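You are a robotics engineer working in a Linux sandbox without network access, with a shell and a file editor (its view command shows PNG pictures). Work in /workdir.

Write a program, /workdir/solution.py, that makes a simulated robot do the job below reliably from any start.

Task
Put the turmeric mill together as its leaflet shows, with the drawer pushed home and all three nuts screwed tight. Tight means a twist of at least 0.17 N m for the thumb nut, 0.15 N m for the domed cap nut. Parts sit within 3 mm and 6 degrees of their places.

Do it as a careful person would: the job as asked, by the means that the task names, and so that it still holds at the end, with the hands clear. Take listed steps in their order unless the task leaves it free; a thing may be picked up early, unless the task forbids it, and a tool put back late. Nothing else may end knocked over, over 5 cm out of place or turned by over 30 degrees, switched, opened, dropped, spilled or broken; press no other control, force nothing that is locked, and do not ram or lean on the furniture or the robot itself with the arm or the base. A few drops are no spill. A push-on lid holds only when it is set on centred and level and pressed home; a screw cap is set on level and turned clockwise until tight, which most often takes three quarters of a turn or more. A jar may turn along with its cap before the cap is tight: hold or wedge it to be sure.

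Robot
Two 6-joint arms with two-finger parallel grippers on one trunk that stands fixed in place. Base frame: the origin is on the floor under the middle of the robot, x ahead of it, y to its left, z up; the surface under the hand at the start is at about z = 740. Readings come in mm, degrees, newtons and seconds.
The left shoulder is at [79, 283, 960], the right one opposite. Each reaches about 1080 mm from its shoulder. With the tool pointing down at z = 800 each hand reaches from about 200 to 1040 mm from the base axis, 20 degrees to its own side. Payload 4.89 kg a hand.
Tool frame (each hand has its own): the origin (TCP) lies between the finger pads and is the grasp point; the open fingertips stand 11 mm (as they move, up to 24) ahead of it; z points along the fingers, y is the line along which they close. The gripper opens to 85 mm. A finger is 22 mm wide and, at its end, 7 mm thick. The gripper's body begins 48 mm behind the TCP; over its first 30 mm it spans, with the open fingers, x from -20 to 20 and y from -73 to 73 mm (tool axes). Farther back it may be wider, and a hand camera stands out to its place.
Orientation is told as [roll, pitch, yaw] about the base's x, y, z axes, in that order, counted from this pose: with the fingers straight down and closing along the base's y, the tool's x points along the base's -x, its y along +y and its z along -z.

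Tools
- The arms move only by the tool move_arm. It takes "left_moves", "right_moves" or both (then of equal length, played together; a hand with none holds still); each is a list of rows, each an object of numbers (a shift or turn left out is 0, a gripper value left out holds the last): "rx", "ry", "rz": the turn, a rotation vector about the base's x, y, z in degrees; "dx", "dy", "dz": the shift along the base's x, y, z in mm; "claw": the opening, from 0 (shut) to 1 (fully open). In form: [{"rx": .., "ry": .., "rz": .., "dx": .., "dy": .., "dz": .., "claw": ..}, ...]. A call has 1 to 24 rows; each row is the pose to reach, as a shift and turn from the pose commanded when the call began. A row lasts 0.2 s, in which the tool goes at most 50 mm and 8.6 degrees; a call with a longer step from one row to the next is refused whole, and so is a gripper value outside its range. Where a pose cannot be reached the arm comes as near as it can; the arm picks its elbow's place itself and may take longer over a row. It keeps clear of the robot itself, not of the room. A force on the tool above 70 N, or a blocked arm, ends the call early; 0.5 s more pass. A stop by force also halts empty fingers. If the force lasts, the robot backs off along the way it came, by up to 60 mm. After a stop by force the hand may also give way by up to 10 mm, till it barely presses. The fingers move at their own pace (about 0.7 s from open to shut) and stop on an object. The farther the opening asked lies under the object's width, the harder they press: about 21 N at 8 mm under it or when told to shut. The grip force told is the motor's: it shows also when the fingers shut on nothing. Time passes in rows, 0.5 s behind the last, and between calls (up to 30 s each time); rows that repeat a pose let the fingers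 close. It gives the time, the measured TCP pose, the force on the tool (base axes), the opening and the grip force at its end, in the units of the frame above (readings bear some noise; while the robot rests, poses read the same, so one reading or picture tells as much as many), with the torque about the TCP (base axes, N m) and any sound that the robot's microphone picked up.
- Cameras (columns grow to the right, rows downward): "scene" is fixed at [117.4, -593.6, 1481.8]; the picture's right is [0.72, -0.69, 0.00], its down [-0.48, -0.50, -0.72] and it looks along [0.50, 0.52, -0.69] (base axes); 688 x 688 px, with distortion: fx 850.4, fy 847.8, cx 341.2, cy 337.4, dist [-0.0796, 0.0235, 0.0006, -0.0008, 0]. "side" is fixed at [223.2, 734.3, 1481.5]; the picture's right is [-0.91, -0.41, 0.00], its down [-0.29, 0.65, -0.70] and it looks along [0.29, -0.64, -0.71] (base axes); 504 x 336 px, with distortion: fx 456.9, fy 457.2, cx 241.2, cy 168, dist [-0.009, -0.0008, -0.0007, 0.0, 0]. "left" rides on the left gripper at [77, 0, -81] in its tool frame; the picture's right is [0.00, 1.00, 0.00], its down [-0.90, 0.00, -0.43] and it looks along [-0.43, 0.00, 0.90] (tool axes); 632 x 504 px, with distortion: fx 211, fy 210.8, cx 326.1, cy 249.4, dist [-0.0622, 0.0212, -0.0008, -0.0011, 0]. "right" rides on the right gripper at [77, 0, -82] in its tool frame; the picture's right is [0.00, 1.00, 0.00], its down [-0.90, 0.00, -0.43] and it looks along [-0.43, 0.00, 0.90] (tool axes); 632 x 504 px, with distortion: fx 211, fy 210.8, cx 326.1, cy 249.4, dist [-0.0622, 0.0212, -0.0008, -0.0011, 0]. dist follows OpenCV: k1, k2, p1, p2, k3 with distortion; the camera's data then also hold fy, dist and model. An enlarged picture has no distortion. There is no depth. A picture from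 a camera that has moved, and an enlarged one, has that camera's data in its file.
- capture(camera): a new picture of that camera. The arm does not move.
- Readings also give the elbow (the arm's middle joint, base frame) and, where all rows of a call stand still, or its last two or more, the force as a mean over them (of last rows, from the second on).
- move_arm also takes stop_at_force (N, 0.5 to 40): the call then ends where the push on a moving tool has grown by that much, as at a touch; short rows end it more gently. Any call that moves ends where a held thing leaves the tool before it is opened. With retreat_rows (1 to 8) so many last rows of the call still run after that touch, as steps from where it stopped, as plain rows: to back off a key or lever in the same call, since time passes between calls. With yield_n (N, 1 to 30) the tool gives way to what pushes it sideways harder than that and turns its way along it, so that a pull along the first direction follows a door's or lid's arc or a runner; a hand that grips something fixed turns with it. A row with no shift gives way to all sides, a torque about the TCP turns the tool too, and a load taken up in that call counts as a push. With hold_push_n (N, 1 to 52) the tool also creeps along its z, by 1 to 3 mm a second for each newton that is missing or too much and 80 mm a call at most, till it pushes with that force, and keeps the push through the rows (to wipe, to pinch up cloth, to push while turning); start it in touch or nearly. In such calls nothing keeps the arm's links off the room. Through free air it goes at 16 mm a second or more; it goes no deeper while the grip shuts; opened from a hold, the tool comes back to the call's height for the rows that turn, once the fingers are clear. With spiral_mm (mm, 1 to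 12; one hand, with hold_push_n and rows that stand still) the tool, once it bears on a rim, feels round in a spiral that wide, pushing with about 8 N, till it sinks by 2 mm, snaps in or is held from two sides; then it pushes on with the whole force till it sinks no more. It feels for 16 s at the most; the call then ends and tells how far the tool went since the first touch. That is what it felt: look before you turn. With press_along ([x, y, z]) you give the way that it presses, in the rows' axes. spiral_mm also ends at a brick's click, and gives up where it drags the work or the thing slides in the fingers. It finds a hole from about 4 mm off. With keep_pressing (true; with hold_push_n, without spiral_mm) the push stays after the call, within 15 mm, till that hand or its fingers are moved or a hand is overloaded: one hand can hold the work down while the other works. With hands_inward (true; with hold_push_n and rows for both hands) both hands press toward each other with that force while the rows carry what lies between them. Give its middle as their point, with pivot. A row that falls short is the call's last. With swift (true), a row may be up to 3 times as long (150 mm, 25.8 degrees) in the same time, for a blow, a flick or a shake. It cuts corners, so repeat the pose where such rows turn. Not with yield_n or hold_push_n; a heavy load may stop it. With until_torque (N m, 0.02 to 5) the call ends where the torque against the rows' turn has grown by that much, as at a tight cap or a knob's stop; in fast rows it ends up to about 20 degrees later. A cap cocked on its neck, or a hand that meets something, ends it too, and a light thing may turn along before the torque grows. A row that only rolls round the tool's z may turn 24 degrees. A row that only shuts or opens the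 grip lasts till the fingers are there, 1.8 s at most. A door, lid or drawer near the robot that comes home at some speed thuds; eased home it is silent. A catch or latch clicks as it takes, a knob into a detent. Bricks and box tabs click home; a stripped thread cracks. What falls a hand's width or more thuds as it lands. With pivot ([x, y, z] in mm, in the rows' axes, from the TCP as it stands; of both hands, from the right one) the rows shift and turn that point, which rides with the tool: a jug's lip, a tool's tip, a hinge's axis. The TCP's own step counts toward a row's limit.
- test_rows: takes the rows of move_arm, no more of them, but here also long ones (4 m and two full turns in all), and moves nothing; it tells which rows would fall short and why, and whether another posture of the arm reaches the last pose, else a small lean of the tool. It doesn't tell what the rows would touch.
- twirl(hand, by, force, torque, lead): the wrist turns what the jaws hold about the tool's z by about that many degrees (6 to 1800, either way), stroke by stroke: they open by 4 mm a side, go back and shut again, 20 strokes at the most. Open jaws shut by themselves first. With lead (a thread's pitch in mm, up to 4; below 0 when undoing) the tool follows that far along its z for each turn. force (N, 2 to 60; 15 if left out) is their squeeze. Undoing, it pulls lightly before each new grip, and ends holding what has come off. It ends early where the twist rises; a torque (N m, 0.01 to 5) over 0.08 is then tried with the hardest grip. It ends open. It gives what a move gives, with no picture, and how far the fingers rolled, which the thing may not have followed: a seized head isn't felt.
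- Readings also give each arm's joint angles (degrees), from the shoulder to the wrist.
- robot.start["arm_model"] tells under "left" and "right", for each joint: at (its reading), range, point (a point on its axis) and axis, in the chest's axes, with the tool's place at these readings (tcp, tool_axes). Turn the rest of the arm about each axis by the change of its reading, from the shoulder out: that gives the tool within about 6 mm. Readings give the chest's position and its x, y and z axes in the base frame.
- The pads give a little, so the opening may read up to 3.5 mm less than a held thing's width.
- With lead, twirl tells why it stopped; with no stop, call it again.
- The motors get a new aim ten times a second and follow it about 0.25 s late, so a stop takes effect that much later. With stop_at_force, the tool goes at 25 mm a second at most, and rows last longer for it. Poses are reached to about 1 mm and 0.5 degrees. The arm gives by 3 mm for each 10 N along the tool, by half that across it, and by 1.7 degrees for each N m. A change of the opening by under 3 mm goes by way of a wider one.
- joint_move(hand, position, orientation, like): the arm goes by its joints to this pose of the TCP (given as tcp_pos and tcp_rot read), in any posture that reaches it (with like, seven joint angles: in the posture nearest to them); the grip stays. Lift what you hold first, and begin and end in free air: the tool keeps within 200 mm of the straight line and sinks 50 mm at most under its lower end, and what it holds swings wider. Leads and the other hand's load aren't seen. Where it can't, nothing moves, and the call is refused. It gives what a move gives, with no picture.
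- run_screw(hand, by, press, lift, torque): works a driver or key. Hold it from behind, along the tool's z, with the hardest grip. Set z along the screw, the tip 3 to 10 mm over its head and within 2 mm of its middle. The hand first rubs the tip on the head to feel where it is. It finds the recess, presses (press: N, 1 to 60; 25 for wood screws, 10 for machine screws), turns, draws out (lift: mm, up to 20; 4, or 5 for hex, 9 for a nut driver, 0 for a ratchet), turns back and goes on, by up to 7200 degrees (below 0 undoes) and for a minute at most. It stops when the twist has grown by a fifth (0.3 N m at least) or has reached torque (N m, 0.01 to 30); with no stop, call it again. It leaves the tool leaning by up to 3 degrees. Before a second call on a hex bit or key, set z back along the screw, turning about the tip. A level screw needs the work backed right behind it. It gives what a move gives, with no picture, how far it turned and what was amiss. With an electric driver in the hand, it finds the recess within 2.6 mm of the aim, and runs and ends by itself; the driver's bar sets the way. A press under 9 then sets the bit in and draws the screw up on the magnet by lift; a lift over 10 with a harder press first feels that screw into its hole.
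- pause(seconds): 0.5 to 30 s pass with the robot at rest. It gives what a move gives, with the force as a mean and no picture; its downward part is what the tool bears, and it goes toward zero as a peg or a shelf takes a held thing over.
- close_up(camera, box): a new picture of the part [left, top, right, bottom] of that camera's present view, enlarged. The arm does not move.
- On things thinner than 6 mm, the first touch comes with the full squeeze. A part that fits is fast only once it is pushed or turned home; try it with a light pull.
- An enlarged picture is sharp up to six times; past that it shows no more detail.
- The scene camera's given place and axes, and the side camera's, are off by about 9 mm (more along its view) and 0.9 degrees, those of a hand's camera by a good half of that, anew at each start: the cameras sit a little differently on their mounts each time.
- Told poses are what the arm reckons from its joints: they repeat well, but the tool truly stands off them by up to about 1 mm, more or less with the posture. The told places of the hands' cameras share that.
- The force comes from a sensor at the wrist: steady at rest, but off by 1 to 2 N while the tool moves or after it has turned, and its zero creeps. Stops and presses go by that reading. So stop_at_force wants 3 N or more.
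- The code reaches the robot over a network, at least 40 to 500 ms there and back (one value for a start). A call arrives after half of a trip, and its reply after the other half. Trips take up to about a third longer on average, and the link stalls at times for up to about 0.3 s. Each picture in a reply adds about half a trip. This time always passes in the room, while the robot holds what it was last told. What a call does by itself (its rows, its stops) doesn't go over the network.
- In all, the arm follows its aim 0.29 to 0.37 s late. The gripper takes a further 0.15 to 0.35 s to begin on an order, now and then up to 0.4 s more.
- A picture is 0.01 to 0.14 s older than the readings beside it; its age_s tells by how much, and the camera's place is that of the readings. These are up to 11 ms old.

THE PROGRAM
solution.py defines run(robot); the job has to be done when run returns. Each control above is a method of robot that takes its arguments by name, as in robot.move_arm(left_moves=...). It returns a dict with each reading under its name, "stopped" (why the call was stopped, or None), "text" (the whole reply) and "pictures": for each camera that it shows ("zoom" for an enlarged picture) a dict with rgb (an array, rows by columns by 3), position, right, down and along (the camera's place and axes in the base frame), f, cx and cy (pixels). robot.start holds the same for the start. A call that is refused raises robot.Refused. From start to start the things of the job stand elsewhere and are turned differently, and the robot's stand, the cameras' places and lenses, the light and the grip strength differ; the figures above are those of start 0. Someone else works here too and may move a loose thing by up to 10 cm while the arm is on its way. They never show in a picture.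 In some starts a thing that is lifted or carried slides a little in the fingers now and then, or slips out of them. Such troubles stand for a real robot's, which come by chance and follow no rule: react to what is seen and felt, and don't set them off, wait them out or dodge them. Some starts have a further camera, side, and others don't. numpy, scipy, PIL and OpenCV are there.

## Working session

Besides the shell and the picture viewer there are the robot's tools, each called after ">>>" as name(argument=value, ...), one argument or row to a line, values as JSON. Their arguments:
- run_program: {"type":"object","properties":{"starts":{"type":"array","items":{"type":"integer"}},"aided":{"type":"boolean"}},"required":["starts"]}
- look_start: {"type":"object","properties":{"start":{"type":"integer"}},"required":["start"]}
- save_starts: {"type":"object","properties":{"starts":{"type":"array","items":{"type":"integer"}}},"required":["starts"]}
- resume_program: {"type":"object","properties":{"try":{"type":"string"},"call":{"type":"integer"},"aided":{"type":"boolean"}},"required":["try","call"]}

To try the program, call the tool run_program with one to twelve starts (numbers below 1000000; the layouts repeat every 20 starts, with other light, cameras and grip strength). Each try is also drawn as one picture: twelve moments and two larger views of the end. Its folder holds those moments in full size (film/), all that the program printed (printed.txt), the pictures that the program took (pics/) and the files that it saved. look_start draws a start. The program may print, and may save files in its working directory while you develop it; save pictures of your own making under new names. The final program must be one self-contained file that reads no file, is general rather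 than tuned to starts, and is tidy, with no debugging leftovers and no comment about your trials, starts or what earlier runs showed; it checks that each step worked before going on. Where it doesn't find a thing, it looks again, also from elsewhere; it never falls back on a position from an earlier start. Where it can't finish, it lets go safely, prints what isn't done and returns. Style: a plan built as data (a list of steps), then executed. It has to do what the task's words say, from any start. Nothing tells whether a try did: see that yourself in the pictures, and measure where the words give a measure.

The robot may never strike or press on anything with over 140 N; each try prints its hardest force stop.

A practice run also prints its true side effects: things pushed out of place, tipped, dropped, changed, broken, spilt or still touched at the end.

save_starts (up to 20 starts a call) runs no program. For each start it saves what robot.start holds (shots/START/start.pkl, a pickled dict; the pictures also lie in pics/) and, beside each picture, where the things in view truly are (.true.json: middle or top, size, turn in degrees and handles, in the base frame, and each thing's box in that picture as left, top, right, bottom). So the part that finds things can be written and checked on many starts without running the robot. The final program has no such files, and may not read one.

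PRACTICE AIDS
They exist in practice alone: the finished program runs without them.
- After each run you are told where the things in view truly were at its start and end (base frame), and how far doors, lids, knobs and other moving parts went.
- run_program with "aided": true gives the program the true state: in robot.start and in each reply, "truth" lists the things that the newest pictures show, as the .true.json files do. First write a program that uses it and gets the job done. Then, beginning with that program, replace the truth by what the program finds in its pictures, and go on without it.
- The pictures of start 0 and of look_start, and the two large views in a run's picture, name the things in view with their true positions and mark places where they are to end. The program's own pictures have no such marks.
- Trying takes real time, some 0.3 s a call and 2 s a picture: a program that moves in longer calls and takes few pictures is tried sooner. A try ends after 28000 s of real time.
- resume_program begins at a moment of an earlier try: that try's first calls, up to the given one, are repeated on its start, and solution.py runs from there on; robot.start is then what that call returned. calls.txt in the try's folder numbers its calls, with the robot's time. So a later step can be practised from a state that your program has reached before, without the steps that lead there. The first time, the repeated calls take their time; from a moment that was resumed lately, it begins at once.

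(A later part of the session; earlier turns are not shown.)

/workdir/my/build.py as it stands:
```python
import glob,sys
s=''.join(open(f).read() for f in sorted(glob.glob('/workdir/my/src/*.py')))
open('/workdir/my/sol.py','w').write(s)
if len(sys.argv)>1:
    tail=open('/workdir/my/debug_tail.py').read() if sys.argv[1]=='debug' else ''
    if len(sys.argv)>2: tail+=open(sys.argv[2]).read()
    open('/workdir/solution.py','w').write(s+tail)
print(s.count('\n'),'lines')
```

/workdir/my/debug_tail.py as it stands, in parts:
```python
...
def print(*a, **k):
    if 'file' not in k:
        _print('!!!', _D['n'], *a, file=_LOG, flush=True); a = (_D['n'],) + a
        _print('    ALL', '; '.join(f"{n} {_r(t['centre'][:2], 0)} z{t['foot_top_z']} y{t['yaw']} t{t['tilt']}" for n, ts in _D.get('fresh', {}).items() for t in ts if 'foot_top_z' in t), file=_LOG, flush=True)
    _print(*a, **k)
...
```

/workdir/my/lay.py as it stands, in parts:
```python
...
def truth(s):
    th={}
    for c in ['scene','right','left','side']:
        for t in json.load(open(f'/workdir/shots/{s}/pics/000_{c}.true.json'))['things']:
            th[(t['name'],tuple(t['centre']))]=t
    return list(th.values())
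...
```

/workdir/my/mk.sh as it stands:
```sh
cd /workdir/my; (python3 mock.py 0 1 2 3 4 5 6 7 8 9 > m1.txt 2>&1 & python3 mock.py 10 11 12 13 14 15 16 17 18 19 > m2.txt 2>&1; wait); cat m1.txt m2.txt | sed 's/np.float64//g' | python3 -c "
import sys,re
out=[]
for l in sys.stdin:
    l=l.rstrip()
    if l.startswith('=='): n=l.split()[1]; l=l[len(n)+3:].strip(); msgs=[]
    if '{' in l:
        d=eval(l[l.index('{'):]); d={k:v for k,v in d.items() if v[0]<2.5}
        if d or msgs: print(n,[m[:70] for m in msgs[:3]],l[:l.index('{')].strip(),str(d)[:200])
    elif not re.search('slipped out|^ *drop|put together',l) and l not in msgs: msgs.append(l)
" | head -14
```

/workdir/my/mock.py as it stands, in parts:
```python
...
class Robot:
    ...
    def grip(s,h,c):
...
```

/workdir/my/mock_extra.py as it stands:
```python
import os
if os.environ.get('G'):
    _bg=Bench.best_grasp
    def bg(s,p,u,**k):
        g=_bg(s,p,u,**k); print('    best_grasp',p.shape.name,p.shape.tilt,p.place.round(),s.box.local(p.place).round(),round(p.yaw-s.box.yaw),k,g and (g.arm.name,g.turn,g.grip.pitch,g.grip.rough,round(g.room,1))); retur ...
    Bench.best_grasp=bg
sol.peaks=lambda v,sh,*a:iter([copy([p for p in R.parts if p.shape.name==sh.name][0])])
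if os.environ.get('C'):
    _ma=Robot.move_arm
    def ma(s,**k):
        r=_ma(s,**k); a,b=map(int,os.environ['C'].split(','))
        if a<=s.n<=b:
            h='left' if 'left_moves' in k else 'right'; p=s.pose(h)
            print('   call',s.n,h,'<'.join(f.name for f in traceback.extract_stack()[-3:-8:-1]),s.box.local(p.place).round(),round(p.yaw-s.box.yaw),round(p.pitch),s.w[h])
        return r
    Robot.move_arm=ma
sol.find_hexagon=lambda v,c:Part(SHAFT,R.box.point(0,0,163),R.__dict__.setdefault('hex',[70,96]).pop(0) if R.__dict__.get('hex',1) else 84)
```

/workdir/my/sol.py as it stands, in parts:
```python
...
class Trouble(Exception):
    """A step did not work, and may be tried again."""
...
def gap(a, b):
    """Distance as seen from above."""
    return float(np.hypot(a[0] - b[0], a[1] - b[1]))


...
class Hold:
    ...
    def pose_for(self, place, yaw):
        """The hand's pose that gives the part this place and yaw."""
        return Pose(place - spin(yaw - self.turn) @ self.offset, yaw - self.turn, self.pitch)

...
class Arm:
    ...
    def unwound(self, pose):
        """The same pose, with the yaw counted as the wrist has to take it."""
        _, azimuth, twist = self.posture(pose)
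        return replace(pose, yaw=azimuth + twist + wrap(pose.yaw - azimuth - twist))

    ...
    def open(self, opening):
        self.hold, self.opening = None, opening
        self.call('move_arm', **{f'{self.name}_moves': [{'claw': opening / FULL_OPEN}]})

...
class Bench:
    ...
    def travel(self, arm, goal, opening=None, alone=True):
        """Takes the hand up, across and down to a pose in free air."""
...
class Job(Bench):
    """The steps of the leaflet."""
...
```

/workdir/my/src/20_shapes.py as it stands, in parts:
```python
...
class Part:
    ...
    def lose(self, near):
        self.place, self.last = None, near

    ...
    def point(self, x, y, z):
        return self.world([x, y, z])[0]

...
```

```bash
cd /workdir/my; bash mk.sh; DROP='thumb nut,ring burr,cap nut' python3 mock.py 1 2 3 2>&1 | cut -c1-200; cat > mkdrop.py <<'E'
from lay import truth
S=[{'ring burr':(8,0),'lid':(2,0)},{'ring burr':(45,-20),'collar':(2,0)},{'burr shaft':(5,0),'crank':(1,0)},{'burr shaft':(35,-25),'thumb nut':(4,0)},
{'hopper':(3,0),'cap nut':(4,0)},{'thumb nut':(40,0),'lid':(12,0)},{'thumb nut':(100,0),'collar':(15,0)},{'ring burr':(14,5),'cap nut':(0,40)},{'thumb nut':(0,5),'crank':(0,10)},{'burr shaft':(0,14),'cap nut':(1,0)}]
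T=[([t for t in truth(n) if t['name']=='mill box'][0]['centre'][:2],s) for n,s in enumerate(S)]
print(T)
open('x_drop.py','w').write(f'''
_STAGE={T!r}
_lower=Job.lower
def _staged(self,arm,seat,yaw):
    off=min(_STAGE,key=lambda s:gap(s[0],self.box.place))[1].pop(seat.shape.name,None)
    if off is None: return _lower(self,arm,seat,yaw)
    place=self.box.point(seat.spot[0]+off[0],seat.spot[1]+off[1],seat.entry+10)
    self.travel(arm,arm.unwound(arm.hold.pose_for(place,yaw+arm.hold.turn)))
    part=arm.hold.part
    arm.open(part.shape.grip.opening); part.lose(arm.aim.place)
    raise Trouble(f'STAGED DROP {{off}}')
Job.lower=_staged
''')
E
python3 mkdrop.py; python3 build.py debug x_drop.py
```

```text
== 1    drop ring burr 180 [627. -16. 740.] -68
Could not set the ring burr in: the ring burr has slipped out of the fingers.
   drop thumb nut 180 [674. -23. 740.] -35
Could not screw the first thumb nut tight: the thumb nut has slipped out of the fingers.
   drop cap nut 90 [ 546. -404.  740.] -5
Could not screw the cap nut tight: the cap nut has slipped out of the fingers.
The mill is put together.
   clock 974 calls 504 picks 22 cpu 24 {'screw the firs|hand-hopper': (3.5, 253), 'screw the seco|hand-hopper': (3.5, 330), 'put the crank |hand-collar': (3.6, 393)}
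== 2    drop ring burr 90 [859. -54. 740.] 36
Could not set the ring burr in: the ring burr has slipped out of the fingers.
   drop thumb nut 90 [ 462. -231.  740.] -81
Could not screw the first thumb nut tight: the thumb nut has slipped out of the fingers.
   drop cap nut 165 [ 577. -162.  740.] 61
Could not screw the cap nut tight: the cap nut has slipped out of the fingers.
The mill is put together.
   clock 949 calls 486 picks 20 cpu 19 {'screw the firs|hand-hopper': (3.5, 220), 'screw the seco|hand-hopper': (3.5, 295), 'screw the cap |hand-box': (2.5, 379)}
== 3    drop ring burr 180 [ 478. -123.  740.] -146
Could not set the ring burr in: the ring burr has slipped out of the fingers.
   drop thumb nut 180 [ 481. -215.  740.] 84
Could not screw the first thumb nut tight: the thumb nut has slipped out of the fingers.
   drop cap nut 165 [455. -35. 740.] -78
Could not screw the cap nut tight: the cap nut has slipped out of the fingers.
The mill is put together.
   clock 951 calls 498 picks 22 cpu 18 {'screw the firs|hand-hopper': (3.5, 240), 'screw the seco|hand-hopper': (3.5, 315), 'put the crank |hand-collar': (3.7, 388)}
[([568.0, -17.0], {'ring burr': (8, 0), 'lid': (2, 0)}), ([606.0, -118.0], {'ring burr': (45, -20), 'collar': (2, 0)}), ([649.0, -73.0], {'burr shaft': (5, 0), 'crank': (1, 0)}), ([668.0, -109.0], {'burr shaft': (35, -25), 'thumb nut': (4, 0)}), ([663.0, -31.0], {'hopper': (3, 0), 'cap nut': (4, 0)}), ([643.0, 107.0], {'thumb nut': (40, 0), 'lid': (12, 0)}), ([631.0, -25.0], {'thumb nut': (100, 0), 'collar': (15, 0)}), ([543.0, 41.0], {'ring burr': (14, 5), 'cap nut': (0, 40)}), ([654.0, 14.0], {'thumb nut': (0, 5), 'crank': (0, 10)}), ([467.0, -67.0], {'burr shaft': (0, 14), 'cap nut': (1, 0)})]
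2065 lines
```

>>> run_program(
  starts=[200,201,202,203,204,205,206,207,208,209],
  aided=true,
)

```text
start 200: the program ran to its end; ended at 853 s after 438 calls; force stops 0; side effects: none; picture: runs/029_start200/film.png
truly, at the start (base frame, mm): mill box middle [568.0, -17.0, 787.0], turned -97.0 degrees; mill drawer middle [603.0, 161.0, 761.0], turned -9.0 degrees; ring burr middle [437.0, 213.0, 755.0], turned 56.0 degrees; burr shaft middle [729.0, 121.0, 803.0], turned -95.0 degrees; mill hopper middle [541.0, -196.0, 766.0], turned -96.0 degrees; hopper lid middle [547.0, 312.0, 753.0], turned 160.0 degrees; grind collar middle [708.0, 204.0, 746.0], turned -127.0 degrees; mill crank middle [701.0, -150.0, 758.0], turned 114.0 degrees; thumb nut middle [357.0, -22.0, 748.0], turned 46.0 degrees; thumb nut middle [415.0, -140.0, 748.0], turned 44.0 degrees; domed cap nut middle [446.0, 17.0, 750.0], turned -54.0 degrees; day turntable middle [590.0, -425.0, 767.0], turned -90.0 degrees
truly, at the end (base frame, mm): mill box middle [647.0, -20.0, 787.0], turned -98.0 degrees; mill drawer middle [611.0, -16.0, 773.0], turned -97.0 degrees; ring burr middle [646.0, -21.0, 815.0], turned 104.0 degrees; burr shaft middle [729.0, 121.0, 803.0], turned -95.0 degrees; mill hopper middle [541.0, -196.0, 766.0], turned -96.0 degrees; hopper lid middle [547.0, 312.0, 753.0], turned 160.0 degrees; grind collar middle [708.0, 204.0, 746.0], turned -127.0 degrees; mill crank middle [740.0, -52.0, 758.0], turned -83.0 degrees; thumb nut middle [357.0, -22.0, 748.0], turned 46.0 degrees; thumb nut middle [415.0, -140.0, 748.0], turned 44.0 degrees; domed cap nut middle [470.0, 103.0, 750.0], turned -54.0 degrees; day turntable middle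 [590.0, -425.0, 767.0], turned -90.0 degrees; carousel foot middle [590.0, -640.0, 815.0], turned -90.0 degrees; bearing ring middle [725.0, -515.0, 746.0], turned -90.0 degrees; column sleeve middle [722.0, -592.0, 764.0], turned -90.0 degrees; ginger shot bottle middle [615.0, -768.0, 782.0], turned -99.0 degrees
51 Could not slide the drawer in: the drawer caught on the box.
86 Could not set the ring burr in: STAGED DROP (8, 0).
87 Could not set the ring burr in: the left arm was stopped: stopped in row 3 (left hand): the held thing left the tool; the commanded pose is now the measured one.
88 Could not set the ring burr in: the ring burr has slipped out of the fingers.
236 Could not set the ring burr in: the ring burr could not be taken.
331 Could not set the ring burr in: the ring burr could not be taken.
435 Could not set the ring burr in: the ring burr could not be taken.
438 Not done: set the ring burr in; stand the burr shaft in it; set the hopper on its studs; screw the first thumb nut tight; screw the second thumb nut tight; put the lid on; put the collar on; put the crank on; screw the cap nut tight; point the crank as the leaflet shows.

start 201: the program ran to its end; ended at 965 s after 464 calls; force stops 0; side effects: none; picture: runs/029_start201/film.png
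truly, at the start (base frame, mm): mill box middle [606.0, -118.0, 787.0], turned -94.0 degrees; mill drawer middle [637.0, 83.0, 761.0], turned -76.0 degrees; ring burr middle [755.0, 79.0, 755.0], turned -18.0 degrees; burr shaft middle [777.0, -25.0, 803.0], turned -71.0 degrees; mill hopper middle [646.0, -312.0, 766.0], turned -92.0 degrees; hopper lid middle [389.0, 64.0, 753.0], turned -94.0 degrees; grind collar middle [422.0, -142.0, 746.0], turned -90.0 degrees; mill crank middle [753.0, -232.0, 758.0], turned -86.0 degrees; thumb nut middle [721.0, -8.0, 748.0], turned -147.0 degrees; thumb nut middle [722.0, -88.0, 748.0], turned -50.0 degrees; domed cap nut middle [486.0, -241.0, 750.0], turned -75.0 degrees; day turntable middle [640.0, -525.0, 767.0], turned -90.0 degrees; bearing ring middle [775.0, -615.0, 746.0], turned -90.0 degrees; column sleeve middle [772.0, -692.0, 764.0], turned -90.0 degrees; carousel foot middle [640.0, -740.0, 815.0], turned -90.0 degrees
truly, at the end (base frame, mm): mill box middle [606.0, -118.0, 787.0], turned -94.0 degrees; mill drawer middle [574.0, -116.0, 773.0], turned -94.0 degrees; ring burr middle [606.0, -118.0, 815.0], turned 10.0 degrees; burr shaft middle [606.0, -119.0, 863.0], turned 87.0 degrees; mill hopper middle [606.0, -118.0, 844.0], turned -94.0 degrees; hopper lid middle [607.0, -119.0, 876.0], turned -103.0 degrees; grind collar middle [607.0, -119.0, 896.0], turned 2.0 degrees; mill crank middle [605.0, -157.0, 922.0], turned -93.0 degrees; thumb nut middle [554.0, -58.0, 830.0], turned -171.0 degrees; thumb nut middle [658.0, -178.0, 830.0], turned -57.0 degrees; domed cap nut middle [606.0, -119.0, 924.0], turned 33.0 degrees; day turntable middle [640.0, -525.0, 767.0], turned -90.0 degrees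; carousel foot middle [640.0, -740.0, 815.0], turned -90.0 degrees
63 Could not set the ring burr in: STAGED DROP (45, -20).
115 Could not set the ring burr in: the ring burr did not go in.
352 Could not put the collar on: STAGED DROP (2, 0).
464 The mill is put together.

start 202: the program ran to its end; ended at 1065 s after 446 calls; force stops 0; side effects: none; picture: runs/029_start202/film.png
truly, at the start (base frame, mm): mill box middle [649.0, -73.0, 787.0], turned -92.0 degrees; mill drawer middle [523.0, 79.0, 761.0], turned -103.0 degrees; ring burr middle [790.0, -34.0, 755.0], turned 120.0 degrees; burr shaft middle [730.0, 87.0, 803.0], turned -88.0 degrees; mill hopper middle [708.0, -275.0, 766.0], turned -93.0 degrees; hopper lid middle [552.0, 232.0, 753.0], turned -168.0 degrees; grind collar middle [802.0, 108.0, 746.0], turned -23.0 degrees; mill crank middle [830.0, -215.0, 758.0], turned -113.0 degrees; thumb nut middle [495.0, -290.0, 748.0], turned -5.0 degrees; thumb nut middle [561.0, -223.0, 748.0], turned -71.0 degrees; domed cap nut middle [510.0, -116.0, 750.0], turned -145.0 degrees; day turntable middle [690.0, -475.0, 767.0], turned -90.0 degrees; bearing ring middle [825.0, -565.0, 746.0], turned -90.0 degrees; carousel foot middle [690.0, -690.0, 815.0], turned -90.0 degrees; column sleeve middle [822.0, -642.0, 764.0], turned -90.0 degrees
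truly, at the end (base frame, mm): mill box middle [649.0, -73.0, 787.0], turned -92.0 degrees; mill drawer middle [617.0, -72.0, 773.0], turned -92.0 degrees; ring burr middle [649.0, -73.0, 815.0], turned 119.0 degrees; burr shaft middle [650.0, -74.0, 863.0], turned 91.0 degrees; mill hopper middle [650.0, -73.0, 844.0], turned 87.0 degrees; hopper lid middle [650.0, -74.0, 876.0], turned -171.0 degrees; grind collar middle [650.0, -74.0, 896.0], turned -27.0 degrees; mill crank middle [650.0, -112.0, 922.0], turned -91.0 degrees; thumb nut middle [703.0, -132.0, 830.0], turned 166.0 degrees; thumb nut middle [595.0, -15.0, 830.0], turned -81.0 degrees; domed cap nut middle [650.0, -74.0, 924.0], turned -10.0 degrees; day turntable middle [690.0, -475.0, 767.0], turned -90.0 degrees; carousel foot middle [690.0, -690.0, 815.0], turned -90.0 degrees
86 Could not stand the burr shaft in it: STAGED DROP (5, 0).
117 Could not set the hopper on its studs: the hopper has slid in the fingers.
353 Could not put the crank on: the crank has slipped out of the fingers.
446 The mill is put together.

start 203: the program ran to its end; ended at 1340 s after 685 calls; force stops 0; side effects: none; picture: runs/029_start203/film.png
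truly, at the start (base frame, mm): mill box middle [668.0, -110.0, 787.0], turned -103.0 degrees; mill drawer middle [703.0, 63.0, 761.0], turned 167.0 degrees; ring burr middle [491.0, -2.0, 755.0], turned -20.0 degrees; burr shaft middle [807.0, -51.0, 803.0], turned -121.0 degrees; mill hopper middle [702.0, -303.0, 766.0], turned -90.0 degrees; hopper lid middle [675.0, 197.0, 753.0], turned -154.0 degrees; grind collar middle [578.0, 79.0, 746.0], turned -53.0 degrees; mill crank middle [818.0, -227.0, 758.0], turned -76.0 degrees; thumb nut middle [550.0, -337.0, 748.0], turned -21.0 degrees; thumb nut middle [498.0, -175.0, 748.0], turned 51.0 degrees; domed cap nut middle [519.0, -71.0, 750.0], turned 166.0 degrees; day turntable middle [690.0, -525.0, 767.0], turned -90.0 degrees
truly, at the end (base frame, mm): mill box middle [668.0, -110.0, 787.0], turned -103.0 degrees; mill drawer middle [637.0, -103.0, 773.0], turned -103.0 degrees; ring burr middle [667.0, -110.0, 815.0], turned -18.0 degrees; burr shaft middle [667.0, -110.0, 863.0], turned 76.0 degrees; mill hopper middle [667.0, -109.0, 844.0], turned -103.0 degrees; hopper lid middle [668.0, -110.0, 876.0], turned -150.0 degrees; grind collar middle [668.0, -110.0, 896.0], turned -50.0 degrees; mill crank middle [659.0, -147.0, 922.0], turned -103.0 degrees; thumb nut middle [626.0, -43.0, 830.0], turned -141.0 degrees; thumb nut middle [710.0, -177.0, 830.0], turned 179.0 degrees; domed cap nut middle [667.0, -110.0, 924.0], turned -111.0 degrees; day turntable middle [690.0, -525.0, 767.0], turned -90.0 degrees
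46 Could not slide the drawer in: the drawer caught on the box.
94 Could not stand the burr shaft in it: STAGED DROP (35, -25).
195 Could not stand the burr shaft in it: the burr shaft could not be taken.
317 Could not screw the first thumb nut tight: STAGED DROP (4, 0).
685 The mill is put together.

start 204: the program ran to its end; ended at 1070 s after 511 calls; force stops 0; side effects: none; picture: runs/029_start204/film.png
truly, at the start (base frame, mm): mill box middle [663.0, -30.0, 787.0], turned -88.0 degrees; mill drawer middle [542.0, 275.0, 761.0], turned 164.0 degrees; ring burr middle [703.0, 189.0, 755.0], turned 44.0 degrees; burr shaft middle [798.0, 72.0, 803.0], turned -68.0 degrees; mill hopper middle [707.0, -199.0, 766.0], turned -90.0 degrees; hopper lid middle [482.0, 100.0, 753.0], turned -71.0 degrees; grind collar middle [760.0, 325.0, 746.0], turned -42.0 degrees; mill crank middle [820.0, -205.0, 758.0], turned 79.0 degrees; thumb nut middle [776.0, -12.0, 748.0], turned 120.0 degrees; thumb nut middle [518.0, 1.0, 748.0], turned -77.0 degrees; domed cap nut middle [511.0, -66.0, 750.0], turned -15.0 degrees; day turntable middle [690.0, -425.0, 767.0], turned -90.0 degrees
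truly, at the end (base frame, mm): mill box middle [663.0, -30.0, 787.0], turned -89.0 degrees; mill drawer middle [631.0, -32.0, 773.0], turned -89.0 degrees; ring burr middle [663.0, -31.0, 815.0], turned 46.0 degrees; burr shaft middle [663.0, -30.0, 863.0], turned 96.0 degrees; mill hopper middle [663.0, -30.0, 844.0], turned -89.0 degrees; hopper lid middle [663.0, -30.0, 876.0], turned -71.0 degrees; grind collar middle [663.0, -30.0, 896.0], turned -39.0 degrees; mill crank middle [665.0, -68.0, 922.0], turned -88.0 degrees; thumb nut middle [720.0, -85.0, 830.0], turned 107.0 degrees; thumb nut middle [606.0, 24.0, 830.0], turned -92.0 degrees; domed cap nut middle [663.0, -30.0, 924.0], turned 147.0 degrees; day turntable middle [690.0, -425.0, 767.0], turned -90.0 degrees; carousel foot middle [690.0, -640.0, 815.0], turned -90.0 degrees
55 Could not slide the drawer in: the drawer caught on the box.
118 Could not set the hopper on its studs: STAGED DROP (3, 0).
172 Could not set the hopper on its studs: the hopper did not go in.
416 Could not screw the cap nut tight: STAGED DROP (4, 0).
511 The mill is put together.

start 205: the program ran to its end; ended at 1008 s after 587 calls; force stops 0; side effects: none; picture: runs/029_start205/film.png
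truly, at the start (base frame, mm): mill box middle [643.0, 107.0, 787.0], turned -86.0 degrees; mill drawer middle [424.0, 183.0, 761.0], turned 29.0 degrees; ring burr middle [649.0, 448.0, 755.0], turned -37.0 degrees; burr shaft middle [784.0, 242.0, 803.0], turned -60.0 degrees; mill hopper middle [697.0, -92.0, 766.0], turned -73.0 degrees; hopper lid middle [553.0, 272.0, 753.0], turned -115.0 degrees; grind collar middle [757.0, 361.0, 746.0], turned -43.0 degrees; mill crank middle [448.0, 32.0, 758.0], turned 88.0 degrees; thumb nut middle [818.0, 59.0, 748.0], turned -134.0 degrees; thumb nut middle [527.0, -208.0, 748.0], turned -178.0 degrees; domed cap nut middle [817.0, -94.0, 750.0], turned 4.0 degrees; day turntable middle [690.0, -325.0, 767.0], turned -90.0 degrees
truly, at the end (base frame, mm): mill box middle [643.0, 107.0, 787.0], turned -86.0 degrees; mill drawer middle [611.0, 105.0, 773.0], turned -87.0 degrees; ring burr middle [643.0, 107.0, 815.0], turned -34.0 degrees; burr shaft middle [642.0, 107.0, 863.0], turned -61.0 degrees; mill hopper middle [643.0, 108.0, 844.0], turned -87.0 degrees; hopper lid middle [553.0, 272.0, 753.0], turned -115.0 degrees; grind collar middle [757.0, 361.0, 746.0], turned -43.0 degrees; mill crank middle [412.0, -11.0, 758.0], turned 178.0 degrees; thumb nut middle [583.0, 160.0, 830.0], turned -107.0 degrees; thumb nut middle [588.0, 120.0, 826.0], turned -127.0 degrees; domed cap nut middle [817.0, -94.0, 750.0], turned 4.0 degrees; carousel foot middle [690.0, -540.0, 815.0], turned -90.0 degrees; day turntable middle [690.0, -325.0, 767.0], turned -90.0 degrees; ginger shot bottle middle [715.0, -668.0, 782.0], turned -99.0 degrees
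106 Could not screw the first thumb nut tight: STAGED DROP (40, 0).
315 Could not screw the second thumb nut tight: the thumb nut could not be taken.
450 Could not screw the second thumb nut tight: the thumb nut could not be taken.
584 Could not screw the second thumb nut tight: the thumb nut could not be taken.
587 Not done: screw the second thumb nut tight; put the lid on; put the collar on; put the crank on; screw the cap nut tight; point the crank as the leaflet shows.

start 206: the program ran to its end; ended at 864 s after 434 calls; force stops 0; side effects: none; picture: runs/029_start206/film.png
truly, at the start (base frame, mm): mill box middle [631.0, -25.0, 787.0], turned -83.0 degrees; mill drawer middle [532.0, 115.0, 761.0], turned -88.0 degrees; ring burr middle [515.0, 218.0, 755.0], turned 79.0 degrees; burr shaft middle [751.0, 136.0, 803.0], turned -80.0 degrees; mill hopper middle [592.0, -217.0, 766.0], turned -76.0 degrees; hopper lid middle [557.0, 322.0, 753.0], turned 87.0 degrees; grind collar middle [769.0, -6.0, 746.0], turned 151.0 degrees; mill crank middle [731.0, -191.0, 758.0], turned -106.0 degrees; thumb nut middle [413.0, -176.0, 748.0], turned 156.0 degrees; thumb nut middle [471.0, -33.0, 748.0], turned 36.0 degrees; domed cap nut middle [395.0, -283.0, 750.0], turned -134.0 degrees; day turntable middle [640.0, -425.0, 767.0], turned -90.0 degrees
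truly, at the end (base frame, mm): mill box middle [631.0, -25.0, 787.0], turned -83.0 degrees; mill drawer middle [600.0, -29.0, 773.0], turned -83.0 degrees; ring burr middle [631.0, -24.0, 815.0], turned 86.0 degrees; burr shaft middle [632.0, -24.0, 863.0], turned 97.0 degrees; mill hopper middle [631.0, -25.0, 844.0], turned -83.0 degrees; hopper lid middle [632.0, -24.0, 876.0], turned 94.0 degrees; grind collar middle [632.0, -25.0, 896.0], turned 30.0 degrees; mill crank middle [637.0, -62.0, 922.0], turned -83.0 degrees; thumb nut middle [569.0, 24.0, 830.0], turned 144.0 degrees; thumb nut middle [694.0, -74.0, 830.0], turned -160.0 degrees; domed cap nut middle [632.0, -24.0, 924.0], turned -47.0 degrees; day turntable middle [640.0, -425.0, 767.0], turned -90.0 degrees; carousel foot middle [640.0, -640.0, 815.0], turned -90.0 degrees; bearing ring middle [775.0, -515.0, 746.0], turned -90.0 degrees; column sleeve middle [772.0, -592.0, 764.0], turned -90.0 degrees
110 Could not screw the first thumb nut tight: STAGED DROP (100, 0).
304 Could not put the collar on: STAGED DROP (15, 0).
434 The mill is put together.

start 207: the program ran to its end; ended at 1135 s after 556 calls; force stops 0; side effects: none; picture: runs/029_start207/film.png
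truly, at the start (base frame, mm): mill box middle [543.0, 41.0, 787.0], turned -98.0 degrees; mill drawer middle [581.0, 227.0, 761.0], turned 15.0 degrees; ring burr middle [474.0, 250.0, 755.0], turned 53.0 degrees; burr shaft middle [665.0, 34.0, 803.0], turned -92.0 degrees; mill hopper middle [589.0, -161.0, 766.0], turned -77.0 degrees; hopper lid middle [591.0, 367.0, 753.0], turned -128.0 degrees; grind collar middle [332.0, 173.0, 746.0], turned -152.0 degrees; mill crank middle [700.0, 240.0, 758.0], turned 117.0 degrees; thumb nut middle [715.0, -233.0, 748.0], turned -28.0 degrees; thumb nut middle [702.0, -46.0, 748.0], turned -106.0 degrees; domed cap nut middle [477.0, -205.0, 750.0], turned 78.0 degrees; day turntable middle [590.0, -375.0, 767.0], turned -90.0 degrees; mill leaflet middle [864.0, 71.0, 873.0], turned -94.0 degrees; bearing ring middle [725.0, -465.0, 746.0], turned -90.0 degrees; carousel foot middle [590.0, -590.0, 815.0], turned -90.0 degrees; column sleeve middle [722.0, -542.0, 764.0], turned -90.0 degrees
truly, at the end (base frame, mm): mill box middle [543.0, 41.0, 787.0], turned -98.0 degrees; mill drawer middle [511.0, 45.0, 773.0], turned -98.0 degrees; ring burr middle [543.0, 42.0, 815.0], turned 106.0 degrees; burr shaft middle [544.0, 41.0, 863.0], turned -98.0 degrees; mill hopper middle [542.0, 42.0, 844.0], turned -98.0 degrees; hopper lid middle [543.0, 41.0, 876.0], turned -137.0 degrees; grind collar middle [543.0, 41.0, 896.0], turned -146.0 degrees; mill crank middle [538.0, 3.0, 922.0], turned -98.0 degrees; thumb nut middle [495.0, 104.0, 830.0], turned -33.0 degrees; thumb nut middle [591.0, -22.0, 830.0], turned 86.0 degrees; domed cap nut middle [544.0, 41.0, 924.0], turned -48.0 degrees; day turntable middle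 [590.0, -375.0, 767.0], turned -90.0 degrees; carousel foot middle [590.0, -590.0, 815.0], turned -90.0 degrees; column sleeve middle [722.0, -542.0, 764.0], turned -90.0 degrees; ginger shot bottle middle [615.0, -718.0, 782.0], turned -99.0 degrees; bearing ring middle [725.0, -465.0, 746.0], turned -90.0 degrees
30 Could not slide the drawer in: the drawer has slipped out of the fingers.
65 Could not set the ring burr in: STAGED DROP (14, 5).
111 Could not set the hopper on its studs: the hopper has slipped out of the fingers.
375 Could not screw the cap nut tight: STAGED DROP (0, 40).
556 The mill is put together.

start 208: the program ran to its end; ended at 1150 s after 506 calls; force stops 0; side effects: none; picture: runs/029_start208/film.png
truly, at the start (base frame, mm): mill box middle [654.0, 14.0, 787.0], turned -90.0 degrees; mill drawer middle [463.0, 13.0, 761.0], turned -66.0 degrees; ring burr middle [661.0, 195.0, 755.0], turned -168.0 degrees; burr shaft middle [788.0, 93.0, 803.0], turned -95.0 degrees; mill hopper middle [653.0, -159.0, 766.0], turned -90.0 degrees; hopper lid middle [778.0, 376.0, 753.0], turned 42.0 degrees; grind collar middle [584.0, 366.0, 746.0], turned 114.0 degrees; mill crank middle [798.0, -31.0, 758.0], turned 110.0 degrees; thumb nut middle [787.0, -149.0, 748.0], turned 49.0 degrees; thumb nut middle [517.0, -123.0, 748.0], turned 85.0 degrees; domed cap nut middle [523.0, -200.0, 750.0], turned -7.0 degrees; day turntable middle [690.0, -375.0, 767.0], turned -90.0 degrees
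truly, at the end (base frame, mm): mill box middle [654.0, 14.0, 787.0], turned -90.0 degrees; mill drawer middle [622.0, 13.0, 773.0], turned -90.0 degrees; ring burr middle [654.0, 14.0, 815.0], turned -168.0 degrees; burr shaft middle [654.0, 13.0, 863.0], turned 88.0 degrees; mill hopper middle [653.0, 13.0, 844.0], turned -90.0 degrees; hopper lid middle [654.0, 13.0, 876.0], turned 41.0 degrees; grind collar middle [654.0, 13.0, 896.0], turned 115.0 degrees; mill crank middle [654.0, -25.0, 922.0], turned -90.0 degrees; thumb nut middle [710.0, -42.0, 830.0], turned -146.0 degrees; thumb nut middle [598.0, 69.0, 830.0], turned -54.0 degrees; domed cap nut middle [654.0, 13.0, 924.0], turned 70.0 degrees; day turntable middle [690.0, -375.0, 767.0], turned -90.0 degrees; carousel foot middle [690.0, -590.0, 815.0], turned -90.0 degrees; ginger shot bottle middle [715.0, -718.0, 782.0], turned -99.0 degrees
102 Could not screw the first thumb nut tight: STAGED DROP (0, 5).
380 Could not put the crank on: STAGED DROP (0, 10).
506 The mill is put together.

start 209: the program ran to its end; ended at 1228 s after 578 calls; force stops 0; side effects: none; picture: runs/029_start209/film.png
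truly, at the start (base frame, mm): mill box middle [467.0, -67.0, 787.0], turned -89.0 degrees; mill drawer middle [540.0, 65.0, 761.0], turned 88.0 degrees; ring burr middle [429.0, 231.0, 755.0], turned 155.0 degrees; burr shaft middle [647.0, -3.0, 803.0], turned -69.0 degrees; mill hopper middle [648.0, -265.0, 766.0], turned -105.0 degrees; hopper lid middle [574.0, 230.0, 753.0], turned 108.0 degrees; grind collar middle [411.0, 144.0, 746.0], turned 84.0 degrees; mill crank middle [711.0, -104.0, 758.0], turned -98.0 degrees; thumb nut middle [636.0, 95.0, 748.0], turned 66.0 degrees; thumb nut middle [490.0, -175.0, 748.0], turned -61.0 degrees; domed cap nut middle [533.0, -243.0, 750.0], turned -62.0 degrees; day turntable middle [590.0, -475.0, 767.0], turned -90.0 degrees; mill leaflet middle [873.0, -126.0, 873.0], turned -88.0 degrees; bearing ring middle [725.0, -565.0, 746.0], turned -90.0 degrees
truly, at the end (base frame, mm): mill box middle [467.0, -67.0, 787.0], turned -89.0 degrees; mill drawer middle [435.0, -69.0, 773.0], turned -89.0 degrees; ring burr middle [467.0, -66.0, 815.0], turned 159.0 degrees; burr shaft middle [468.0, -67.0, 863.0], turned -96.0 degrees; mill hopper middle [466.0, -67.0, 844.0], turned -89.0 degrees; hopper lid middle [467.0, -67.0, 876.0], turned 109.0 degrees; grind collar middle [467.0, -67.0, 896.0], turned 85.0 degrees; mill crank middle [469.0, -106.0, 922.0], turned -89.0 degrees; thumb nut middle [410.0, -12.0, 830.0], turned 51.0 degrees; thumb nut middle [524.0, -122.0, 830.0], turned 18.0 degrees; domed cap nut middle [468.0, -67.0, 924.0], turned 69.0 degrees; day turntable middle [590.0, -475.0, 767.0], turned -90.0 degrees; carousel foot middle [590.0, -690.0, 815.0], turned -90.0 degrees; bearing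 ring middle [725.0, -565.0, 746.0], turned -90.0 degrees; column sleeve middle [722.0, -642.0, 764.0], turned -90.0 degrees; compress cloth middle [773.0, 575.0, 749.0], its own corners [[662.0, 719.0, 741.0], [856.0, 717.0, 744.0], [868.0, 447.0, 741.0], [669.0, 439.0, 741.0]], 45% lying open
68 Could not stand the burr shaft in it: STAGED DROP (0, 14).
489 Could not screw the cap nut tight: STAGED DROP (1, 0).
578 The mill is put together.
```

```bash
cd /workdir/my; cat lg.sh; bash lg.sh 029_start200 40 112 210 | grep -v "close_up\|ALL"
```

```text
#!/bin/bash
# lg.sh RUN from to : compact log
awk -v a=$2 -v b=$3 '{ if ($1 ~ /^[0-9]+$/) n=$1; if (n>=a && n<=b) print }' /workdir/runs/$1/log.txt | grep -v "^[0-9]* close_up" | sed -E "s/\['stopped in row ([0-9]+)[^:]*: (the [a-z]+).*/r\1 \2/; s/\{'stop_at_force': ([0-9.]+)\}/sf\1/; s/\{'until_torque': ([0-9.]+)\}/ut\1/; s/, /,/g; s/  +/ /g; s/(<[a-z_]+<[a-z_]+)<[a-z_]+/\1/" | cut -c1-${4:-200}
 find_resting view 40 drawer -> tilt 0.0 drawer [512.0,188.5,740.3] yaw 359.1 score 0.80 ERR [4.0,0.5,0.3] yaw 0.1 tilt 0
41 84.3 l move<travel<pick 13 [511.9,153.0,851.1] [0.0,0.0,-90.9] F [0.0,3.4,-4.2] T [-0.61,0.17,-0.04] w 81.3 0.1 
 measure drawer [511.8,188.5,740.3] yaw 359.0 score 0.74 ERR [3.8,0.5,0.3] yaw 0.0 tilt 0 moved [-0.2,0.0,0.0] -0.0
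43 85.6 l move<pick<fetch 2 [511.2,153.8,850.8] [0.0,0.0,-90.9] F [0.2,2.7,-4.5] T [-0.5,0.22,-0.04] w 81.3 0.1 
44 89.4 l move<pick<fetch 15 sf5 [511.5,153.7,777.0] [0.0,0.0,-90.9] F [-0.5,-0.2,0.0] T [0.03,-0.11,0.01] w 81.3 0.0 
45 91.6 l shut<pick<fetch 1 [511.5,153.7,777.2] [0.1,0.0,-90.8] F [-0.9,-0.4,2.9] T [0.07,-0.14,0.02] w 72.0 20.3 
46 96.0 l move<travel<insert_drawer 18 [534.1,-13.8,897.7] [0.0,0.5,173.5] F [-1.1,1.3,-1.6] T [-0.23,-0.09,0.01] w 72.0 18.9 
 held ERR [-0.3,-0.7,1.0] yaw -1.5 tilt 0
 measure drawer [569.8,-17.6,861.0] yaw 263.5 score 0.11 ERR [0.8,-0.6,1.0] yaw -1.5 tilt 0 moved [1.2,0.1,0.0] 0.0
 measure box [568.1,-17.3,740.3] yaw -96.7 score 0.38 ERR [0.1,-0.3,0.3] yaw 0.3 tilt 0 moved [-0.6,-0.0,0.0] -0.2
48 98.4 l move<travel<insert_drawer 7 [396.9,2.7,847.1] [-0.3,0.1,173.5] F [-1.4,1.0,-2.0] T [-0.18,-0.13,0.01] w 72.0 19.7 
 held ERR [0.6,-1.1,0.4] yaw -1.5 tilt 0
49 101.4 l move<insert_drawer<traced 11 sf5 [397.2,2.4,793.9] [-0.3,0.0,173.5] F [0.6,0.3,-0.4] T [-0.04,0.08,-0.02] w 72.0 19.0 
 held ERR [0.9,-0.4,1.2] yaw -1.5 tilt 0
50 103.6 l move<insert_drawer<traced 19 sf5 [419.8,-0.7,793.7] [-0.1,-0.2,173.0] F [0.6,-1.6,-0.1] T [0.0,0.03,-0.1] w 72.0 18.9 STOP r8 the force
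 held ERR [0.5,-0.8,1.0] yaw -2.0 tilt 0
51 105.4 l move<insert_drawer<traced 5 [396.9,2.2,793.8] [0.1,0.1,173.2] F [-0.1,-0.3,-0.9] T [0.05,0.02,0.02] w 72.0 19.5 
 held ERR [0.6,-0.8,1.1] yaw -1.8 tilt 0
!!! 51 Could not slide the drawer in: the drawer caught on the box.
52 111.2 l move<travel<set_down 24 [360.8,80.0,890.5] [0.1,-0.2,-32.5] F [0.5,-3.3,3.8] T [0.57,-0.09,0.0] w 72.0 19.8 
 held ERR [-0.7,1.1,0.8] yaw -1.5 tilt 0
53 116.0 l move<travel<set_down 19 [333.7,138.7,802.1] [0.0,-0.2,83.2] F [0.8,-6.2,10.1] T [1.18,-0.27,0.01] w 72.0 19.3 
 held ERR [-1.3,-1.0,1.4] yaw -1.8 tilt 0
54 119.8 l move<set_down<recover 15 sf4 [334.1,138.5,777.0] [0.0,-0.1,83.4] F [0.6,0.5,0.4] T [-0.1,0.06,-0.01] w 72.0 19.7 STOP r15 the force
 held ERR [-0.8,-1.2,0.3] yaw -1.6 tilt 0
55 121.7 l open<let_go<set_down 1 [334.0,138.5,777.1] [0.0,-0.1,83.4] F [0.4,0.8,0.2] T [-0.11,0.06,-0.01] w 81.3 0.0 
56 123.0 l move<set_down<recover 3 [334.1,138.7,852.5] [0.0,-0.1,83.4] F [0.2,0.4,-0.3] T [-0.03,0.01,-0.03] w 81.3 0.1 
57 124.2 l move<travel<pick 2 [334.0,137.1,851.5] [0.0,-0.1,83.4] F [0.6,0.5,-0.6] T [-0.06,0.07,-0.01] w 81.3 0.1 
 measure drawer [330.8,102.8,740.3] yaw 535.0 score 0.85 ERR [-0.2,-1.2,0.3] yaw -0.0 tilt 0 moved [0.6,-0.0,0.0] 1.7
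59 125.5 l move<pick<fetch 2 [333.5,137.5,851.6] [0.0,-0.1,84.9] F [0.5,0.3,-0.3] T [-0.02,0.06,-0.02] w 81.3 0.1 
60 129.5 l move<pick<fetch 16 sf5 [333.6,137.3,776.4] [0.0,-0.1,84.9] F [0.1,0.0,0.5] T [-0.01,0.0,0.02] w 81.3 0.0 
61 131.8 l shut<pick<fetch 1 [333.6,137.3,776.4] [0.0,-0.1,84.9] F [-0.2,0.1,0.4] T [-0.02,-0.03,0.02] w 72.0 19.9 
62 137.3 l move<travel<insert_drawer 24 [447.8,51.3,891.6] [0.0,0.2,-70.2] F [-1.0,4.8,-8.4] T [-0.94,0.13,0.04] w 72.0 19.8 
 held ERR [0.1,0.9,0.5] yaw -0.2 tilt 0
63 141.3 l move<travel<insert_drawer 16 [533.6,-13.3,896.2] [0.2,0.1,173.5] F [-1.1,5.9,-10.7] T [-1.13,0.23,0.03] w 72.0 19.5 
 held ERR [0.0,-0.2,0.1] yaw -0.5 tilt 0
 measure drawer [568.0,-17.2,860.1] yaw 263.3 score 0.18 ERR [-0.0,-0.2,0.1] yaw -0.7 tilt 0 moved [-0.0,0.1,0.0] 0.0
 measure box [568.0,-17.1,740.3] yaw -96.7 score 0.38 ERR [-0.0,-0.1,0.3] yaw 0.3 tilt 0 moved [-0.1,0.2,0.0] 0.0
65 143.7 l move<travel<insert_drawer 7 [398.5,2.5,846.6] [-0.2,0.0,173.2] F [-1.1,5.9,-10.3] T [-1.13,0.26,0.04] w 72.0 20.0 
 held ERR [0.9,0.5,0.5] yaw 0.2 tilt 0
66 146.6 l move<insert_drawer<traced 11 sf5 [398.5,2.4,793.8] [-0.2,0.0,173.2] F [0.3,0.0,-0.6] T [0.0,0.05,0.02] w 72.0 20.2 
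 held ERR [-0.1,0.4,0.7] yaw 0.2 tilt 0
67 151.2 l move<insert_drawer<traced 19 sf5 [471.7,-6.1,793.4] [-0.2,0.0,173.2] F [-0.3,-0.3,-0.7] T [0.04,-0.03,-0.03] w 72.0 19.7 
 held ERR [0.1,-0.1,0.3] yaw 0.2 tilt 0
68 153.0 l move<insert_drawer<traced 5 sf3 [471.6,-6.3,788.4] [-0.1,0.1,173.2] F [-0.2,0.1,1.6] T [-0.01,-0.02,0.02] w 72.0 20.0 
 held ERR [-0.0,-0.3,0.3] yaw 0.2 tilt 0
69 154.3 l open<let_go<insert_drawer 1 [471.5,-6.2,787.2] [-0.1,0.1,173.2] F [-0.1,0.0,0.0] T [0.0,-0.01,0.01] w 81.3 0.1 
70 155.7 l move<insert_drawer<traced 3 [472.0,-6.3,862.1] [-0.1,0.2,173.2] F [0.2,-0.1,-0.4] T [0.02,0.03,0.0] w 81.3 0.0 
### push the drawer home @call 70 clock 155.7 cpu 22
71 157.4 l move<travel<push_drawer 5 [424.8,-0.3,850.5] [0.0,0.3,173.1] F [0.6,-0.5,0.4] T [0.05,0.1,0.01] w 0.0 16.1 
72 160.8 l move<push_drawer<traced 13 sf5 [424.9,-0.4,788.5] [-0.1,0.3,173.1] F [-0.4,0.1,-0.6] T [0.0,-0.06,0.02] w 0.0 15.8 
73 165.0 l move<push_drawer<traced 17 sf6 [470.0,-5.4,788.2] [-0.1,0.1,173.1] F [-0.4,0.4,0.6] T [-0.03,0.05,-0.01] w 0.0 9.7 STOP r17 the force
74 166.4 l move<push_drawer<traced 3 [425.2,-0.5,788.7] [-0.1,0.1,173.1] F [1.0,0.4,0.4] T [-0.03,0.13,-0.03] w 0.0 16.2 
75 168.7 l move<travel<look_at_box 8 [567.7,-16.9,954.8] [-0.1,0.0,173.1] F [0.0,-0.3,-0.1] T [0.02,-0.01,-0.02] w 0.0 16.7 
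 measure box [568.3,-17.4,740.3] yaw -96.7 score 0.92 ERR [0.3,-0.4,0.3] yaw 0.3 tilt 0 moved [0.3,-0.3,0.0] 0.0
### set the ring burr in @call 76 clock 168.7 cpu 22
77 172.7 l move<travel<pick 10 [437.3,212.9,857.2] [0.1,-0.2,-169.9] F [0.2,-0.1,-0.1] T [-0.01,0.03,0.01] w 65.6 0.1 
 measure ring burr [436.8,213.2,740.3] yaw 0.0 score 0.99 ERR [-0.2,0.2,0.3] yaw 0.0 tilt 0 moved [-0.6,0.5,0.0] 0.0
79 173.9 l move<pick<fetch 2 [436.8,213.4,857.3] [0.1,-0.2,-169.9] F [-0.1,0.2,0.0] T [-0.04,-0.01,-0.03] w 65.6 0.1 
80 177.9 l move<pick<fetch 16 sf5 [437.0,213.3,781.9] [0.1,-0.2,-169.9] F [0.6,0.0,0.3] T [-0.01,0.08,0.0] w 65.6 0.1 
81 180.2 l shut<pick<fetch 1 [436.9,213.3,781.8] [0.0,0.0,-169.9] F [0.5,0.5,1.2] T [-0.07,0.02,0.03] w 47.7 19.8 
82 183.8 l move<travel<_staged 14 [567.4,-25.7,870.0] [0.1,0.2,-176.6] F [0.9,-0.2,-1.3] T [0.05,0.13,0.03] w 47.7 19.6 
 held ERR [-0.8,0.3,0.4] yaw 0.0 tilt 0
83 185.3 l open<_staged<insert 1 [567.4,-25.6,870.0] [0.1,0.2,-176.6] F [0.7,-0.3,0.6] T [0.03,0.1,0.0] w 65.9 0.0 
84 186.9 l move<take_back<insert 4 [568.4,-17.5,896.9] [0.1,0.3,-176.6] F [0.6,-0.2,0.7] T [0.02,0.08,0.0] w 83.2 0.1 
85 190.0 l move<take_back<insert 12 sf4 [568.2,-17.6,841.9] [0.1,0.2,-176.6] F [-0.3,0.8,0.5] T [-0.12,-0.04,0.01] w 83.2 0.1 
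86 192.3 l shut<take_back<insert 1 [568.5,-16.9,842.7] [-0.1,-0.1,-176.5] F [1.5,3.3,2.6] T [0.07,0.04,-0.01] w 52.8 19.4 
!!! 86 Could not set the ring burr in: STAGED DROP (8,0).
87 193.6 l move<travel<set_down 12 [568.3,-23.0,865.1] [1.0,0.2,-176.7] F [0.4,-17.2,9.0] T [-0.51,0.07,0.01] w 18.9 10.4 STOP r3 the held
 held ERR [0.1,-8.0,29.5] yaw 0.0 tilt 42
!!! 87 Could not set the ring burr in: the left arm was stopped: stopped in row 3 (left hand): the held thing left the tool; the commanded pose is now the measured one.
88 195.4 l move<travel<set_down 24 [573.2,-18.2,870.6] [-0.8,-0.1,-163.8] F [0.0,0.7,-0.1] T [-0.11,0.03,0.0] w 0.0 15.7 STOP r6 the held
 held ERR [5.0,-3.3,33.0] yaw 0.0 tilt 27
!!! 88 Could not set the ring burr in: the ring burr has slipped out of the fingers.
89 197.2 l open<recover 1 [573.2,-17.9,870.4] [-0.9,-0.1,-165.0] F [0.3,0.9,-0.6] T [-0.11,0.04,-0.02] w 63.2 0.0 
90 198.7 l move<recover 4 [572.8,-17.7,979.9] [0.2,-0.1,-165.0] F [0.7,0.8,-0.6] T [-0.11,0.12,-0.02] w 63.2 0.1 
91 204.1 l move<travel<more_views 23 [627.6,-20.0,1039.8] [0.1,0.0,-0.9] F [0.1,-2.5,5.6] T [0.54,-0.22,-0.03] w 85.1 0.0 
 find_part ring burr -> None
93 209.4 l move<travel<inspect 21 [726.0,-123.4,860.1] [0.1,0.1,134.3] F [1.3,-5.8,12.6] T [1.16,-0.28,-0.02] w 85.1 0.0 
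 find_resting view 94 ring burr -> tilt None None
95 211.3 l move<travel<inspect 2 [725.9,-89.9,861.0] [0.1,0.1,134.8] F [0.9,-6.6,11.9] T [1.28,-0.32,-0.01] w 85.1 0.1 
 find_resting view 96 ring burr -> tilt 90 ring burr [789.8,-178.9,740.3] yaw 177.9 score 0.32 ERR [221.8,-163.9,-58.7] yaw 133.9 tilt 20
97 219.3 l move<travel<park 24 [449.1,469.9,1040.0] [-0.2,0.0,-0.6] F [0.7,-3.4,6.7] T [0.67,-0.11,-0.02] w 85.1 0.1 
98 222.8 r move<travel<pick 14 [705.9,-164.6,842.3] [0.1,0.0,-66.1] F [1.2,-1.5,-0.3] T [0.27,0.12,0.01] w 32.3 0.1 
 measure crank [716.7,-186.0,740.5] yaw 114.1 score 0.93 ERR [-0.0,-0.8,0.5] yaw 0.1 tilt 0 moved [0.4,-0.0,0.0] 0.0
100 224.3 r move<pick<make_room 2 [706.1,-164.5,841.9] [0.1,0.0,-66.1] F [1.3,-1.4,-0.4] T [0.25,0.15,0.01] w 32.3 0.0 
101 228.2 r move<pick<make_room 16 sf5 [706.8,-164.2,767.0] [0.1,0.0,-66.1] F [-0.1,-0.3,-0.2] T [0.03,-0.04,0.01] w 32.3 0.0 
102 229.8 r shut<pick<make_room 1 [706.8,-164.2,766.9] [0.1,0.1,-65.8] F [-0.1,-0.1,-0.1] T [0.01,-0.01,0.01] w 14.1 20.3 
103 235.4 r move<travel<set_down 24 [718.6,-49.9,797.8] [-0.1,0.1,99.1] F [-1.9,3.8,0.5] T [-0.63,-0.16,0.01] w 14.1 19.9 
 held ERR [-0.2,-0.3,0.3] yaw 0.1 tilt 0
104 237.2 r move<travel<set_down 5 [719.8,-39.0,791.7] [-0.1,0.0,114.2] F [-1.9,4.0,0.7] T [-0.7,-0.12,0.01] w 14.1 20.2 
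 held ERR [0.7,-0.3,0.2] yaw 0.2 tilt 0
105 240.8 r move<set_down<make_room 14 sf4 [719.7,-39.1,766.7] [-0.1,0.0,114.2] F [-0.1,-0.2,0.9] T [0.02,0.01,0.0] w 14.1 20.0 STOP r14 the force
 held ERR [-0.4,-0.4,0.2] yaw 0.2 tilt 0
106 242.2 r open<let_go<set_down 1 [719.7,-39.1,766.7] [-0.1,0.0,114.2] F [0.0,-0.1,0.2] T [0.02,0.02,0.0] w 32.3 0.1 
107 243.6 r move<set_down<make_room 3 [719.6,-39.2,841.6] [-0.1,0.0,114.2] F [-0.5,-0.3,-0.7] T [0.06,-0.08,0.01] w 32.3 0.0 
108 245.6 r move<travel<pick 3 [719.8,-38.9,907.8] [-0.1,0.0,114.2] F [-0.5,-0.1,-0.7] T [0.03,-0.07,0.0] w 32.3 0.0 
109 250.3 r move<travel<pick 20 [786.5,-178.9,845.7] [0.2,-30.1,-2.1] F [0.5,-2.6,0.4] T [0.42,0.01,0.18] w 66.4 0.0 
 measure ring burr [788.5,-186.7,740.5] yaw 162.0 score 0.26 ERR [220.5,-171.7,-58.5] yaw 118.0 tilt 20 moved [-1.3,-7.9,0.0] -15.9
111 252.5 r move<travel<more_views 6 [786.3,-179.7,1044.1] [0.2,-30.0,-2.1] F [0.8,-2.7,0.1] T [0.44,0.02,0.19] w 66.4 0.1 
112 254.7 r move<travel<more_views 7 [847.2,-178.6,1039.8] [0.0,0.2,-0.2] F [0.8,-2.4,-1.0] T [0.43,0.02,-0.02] w 85.1 0.0 
```

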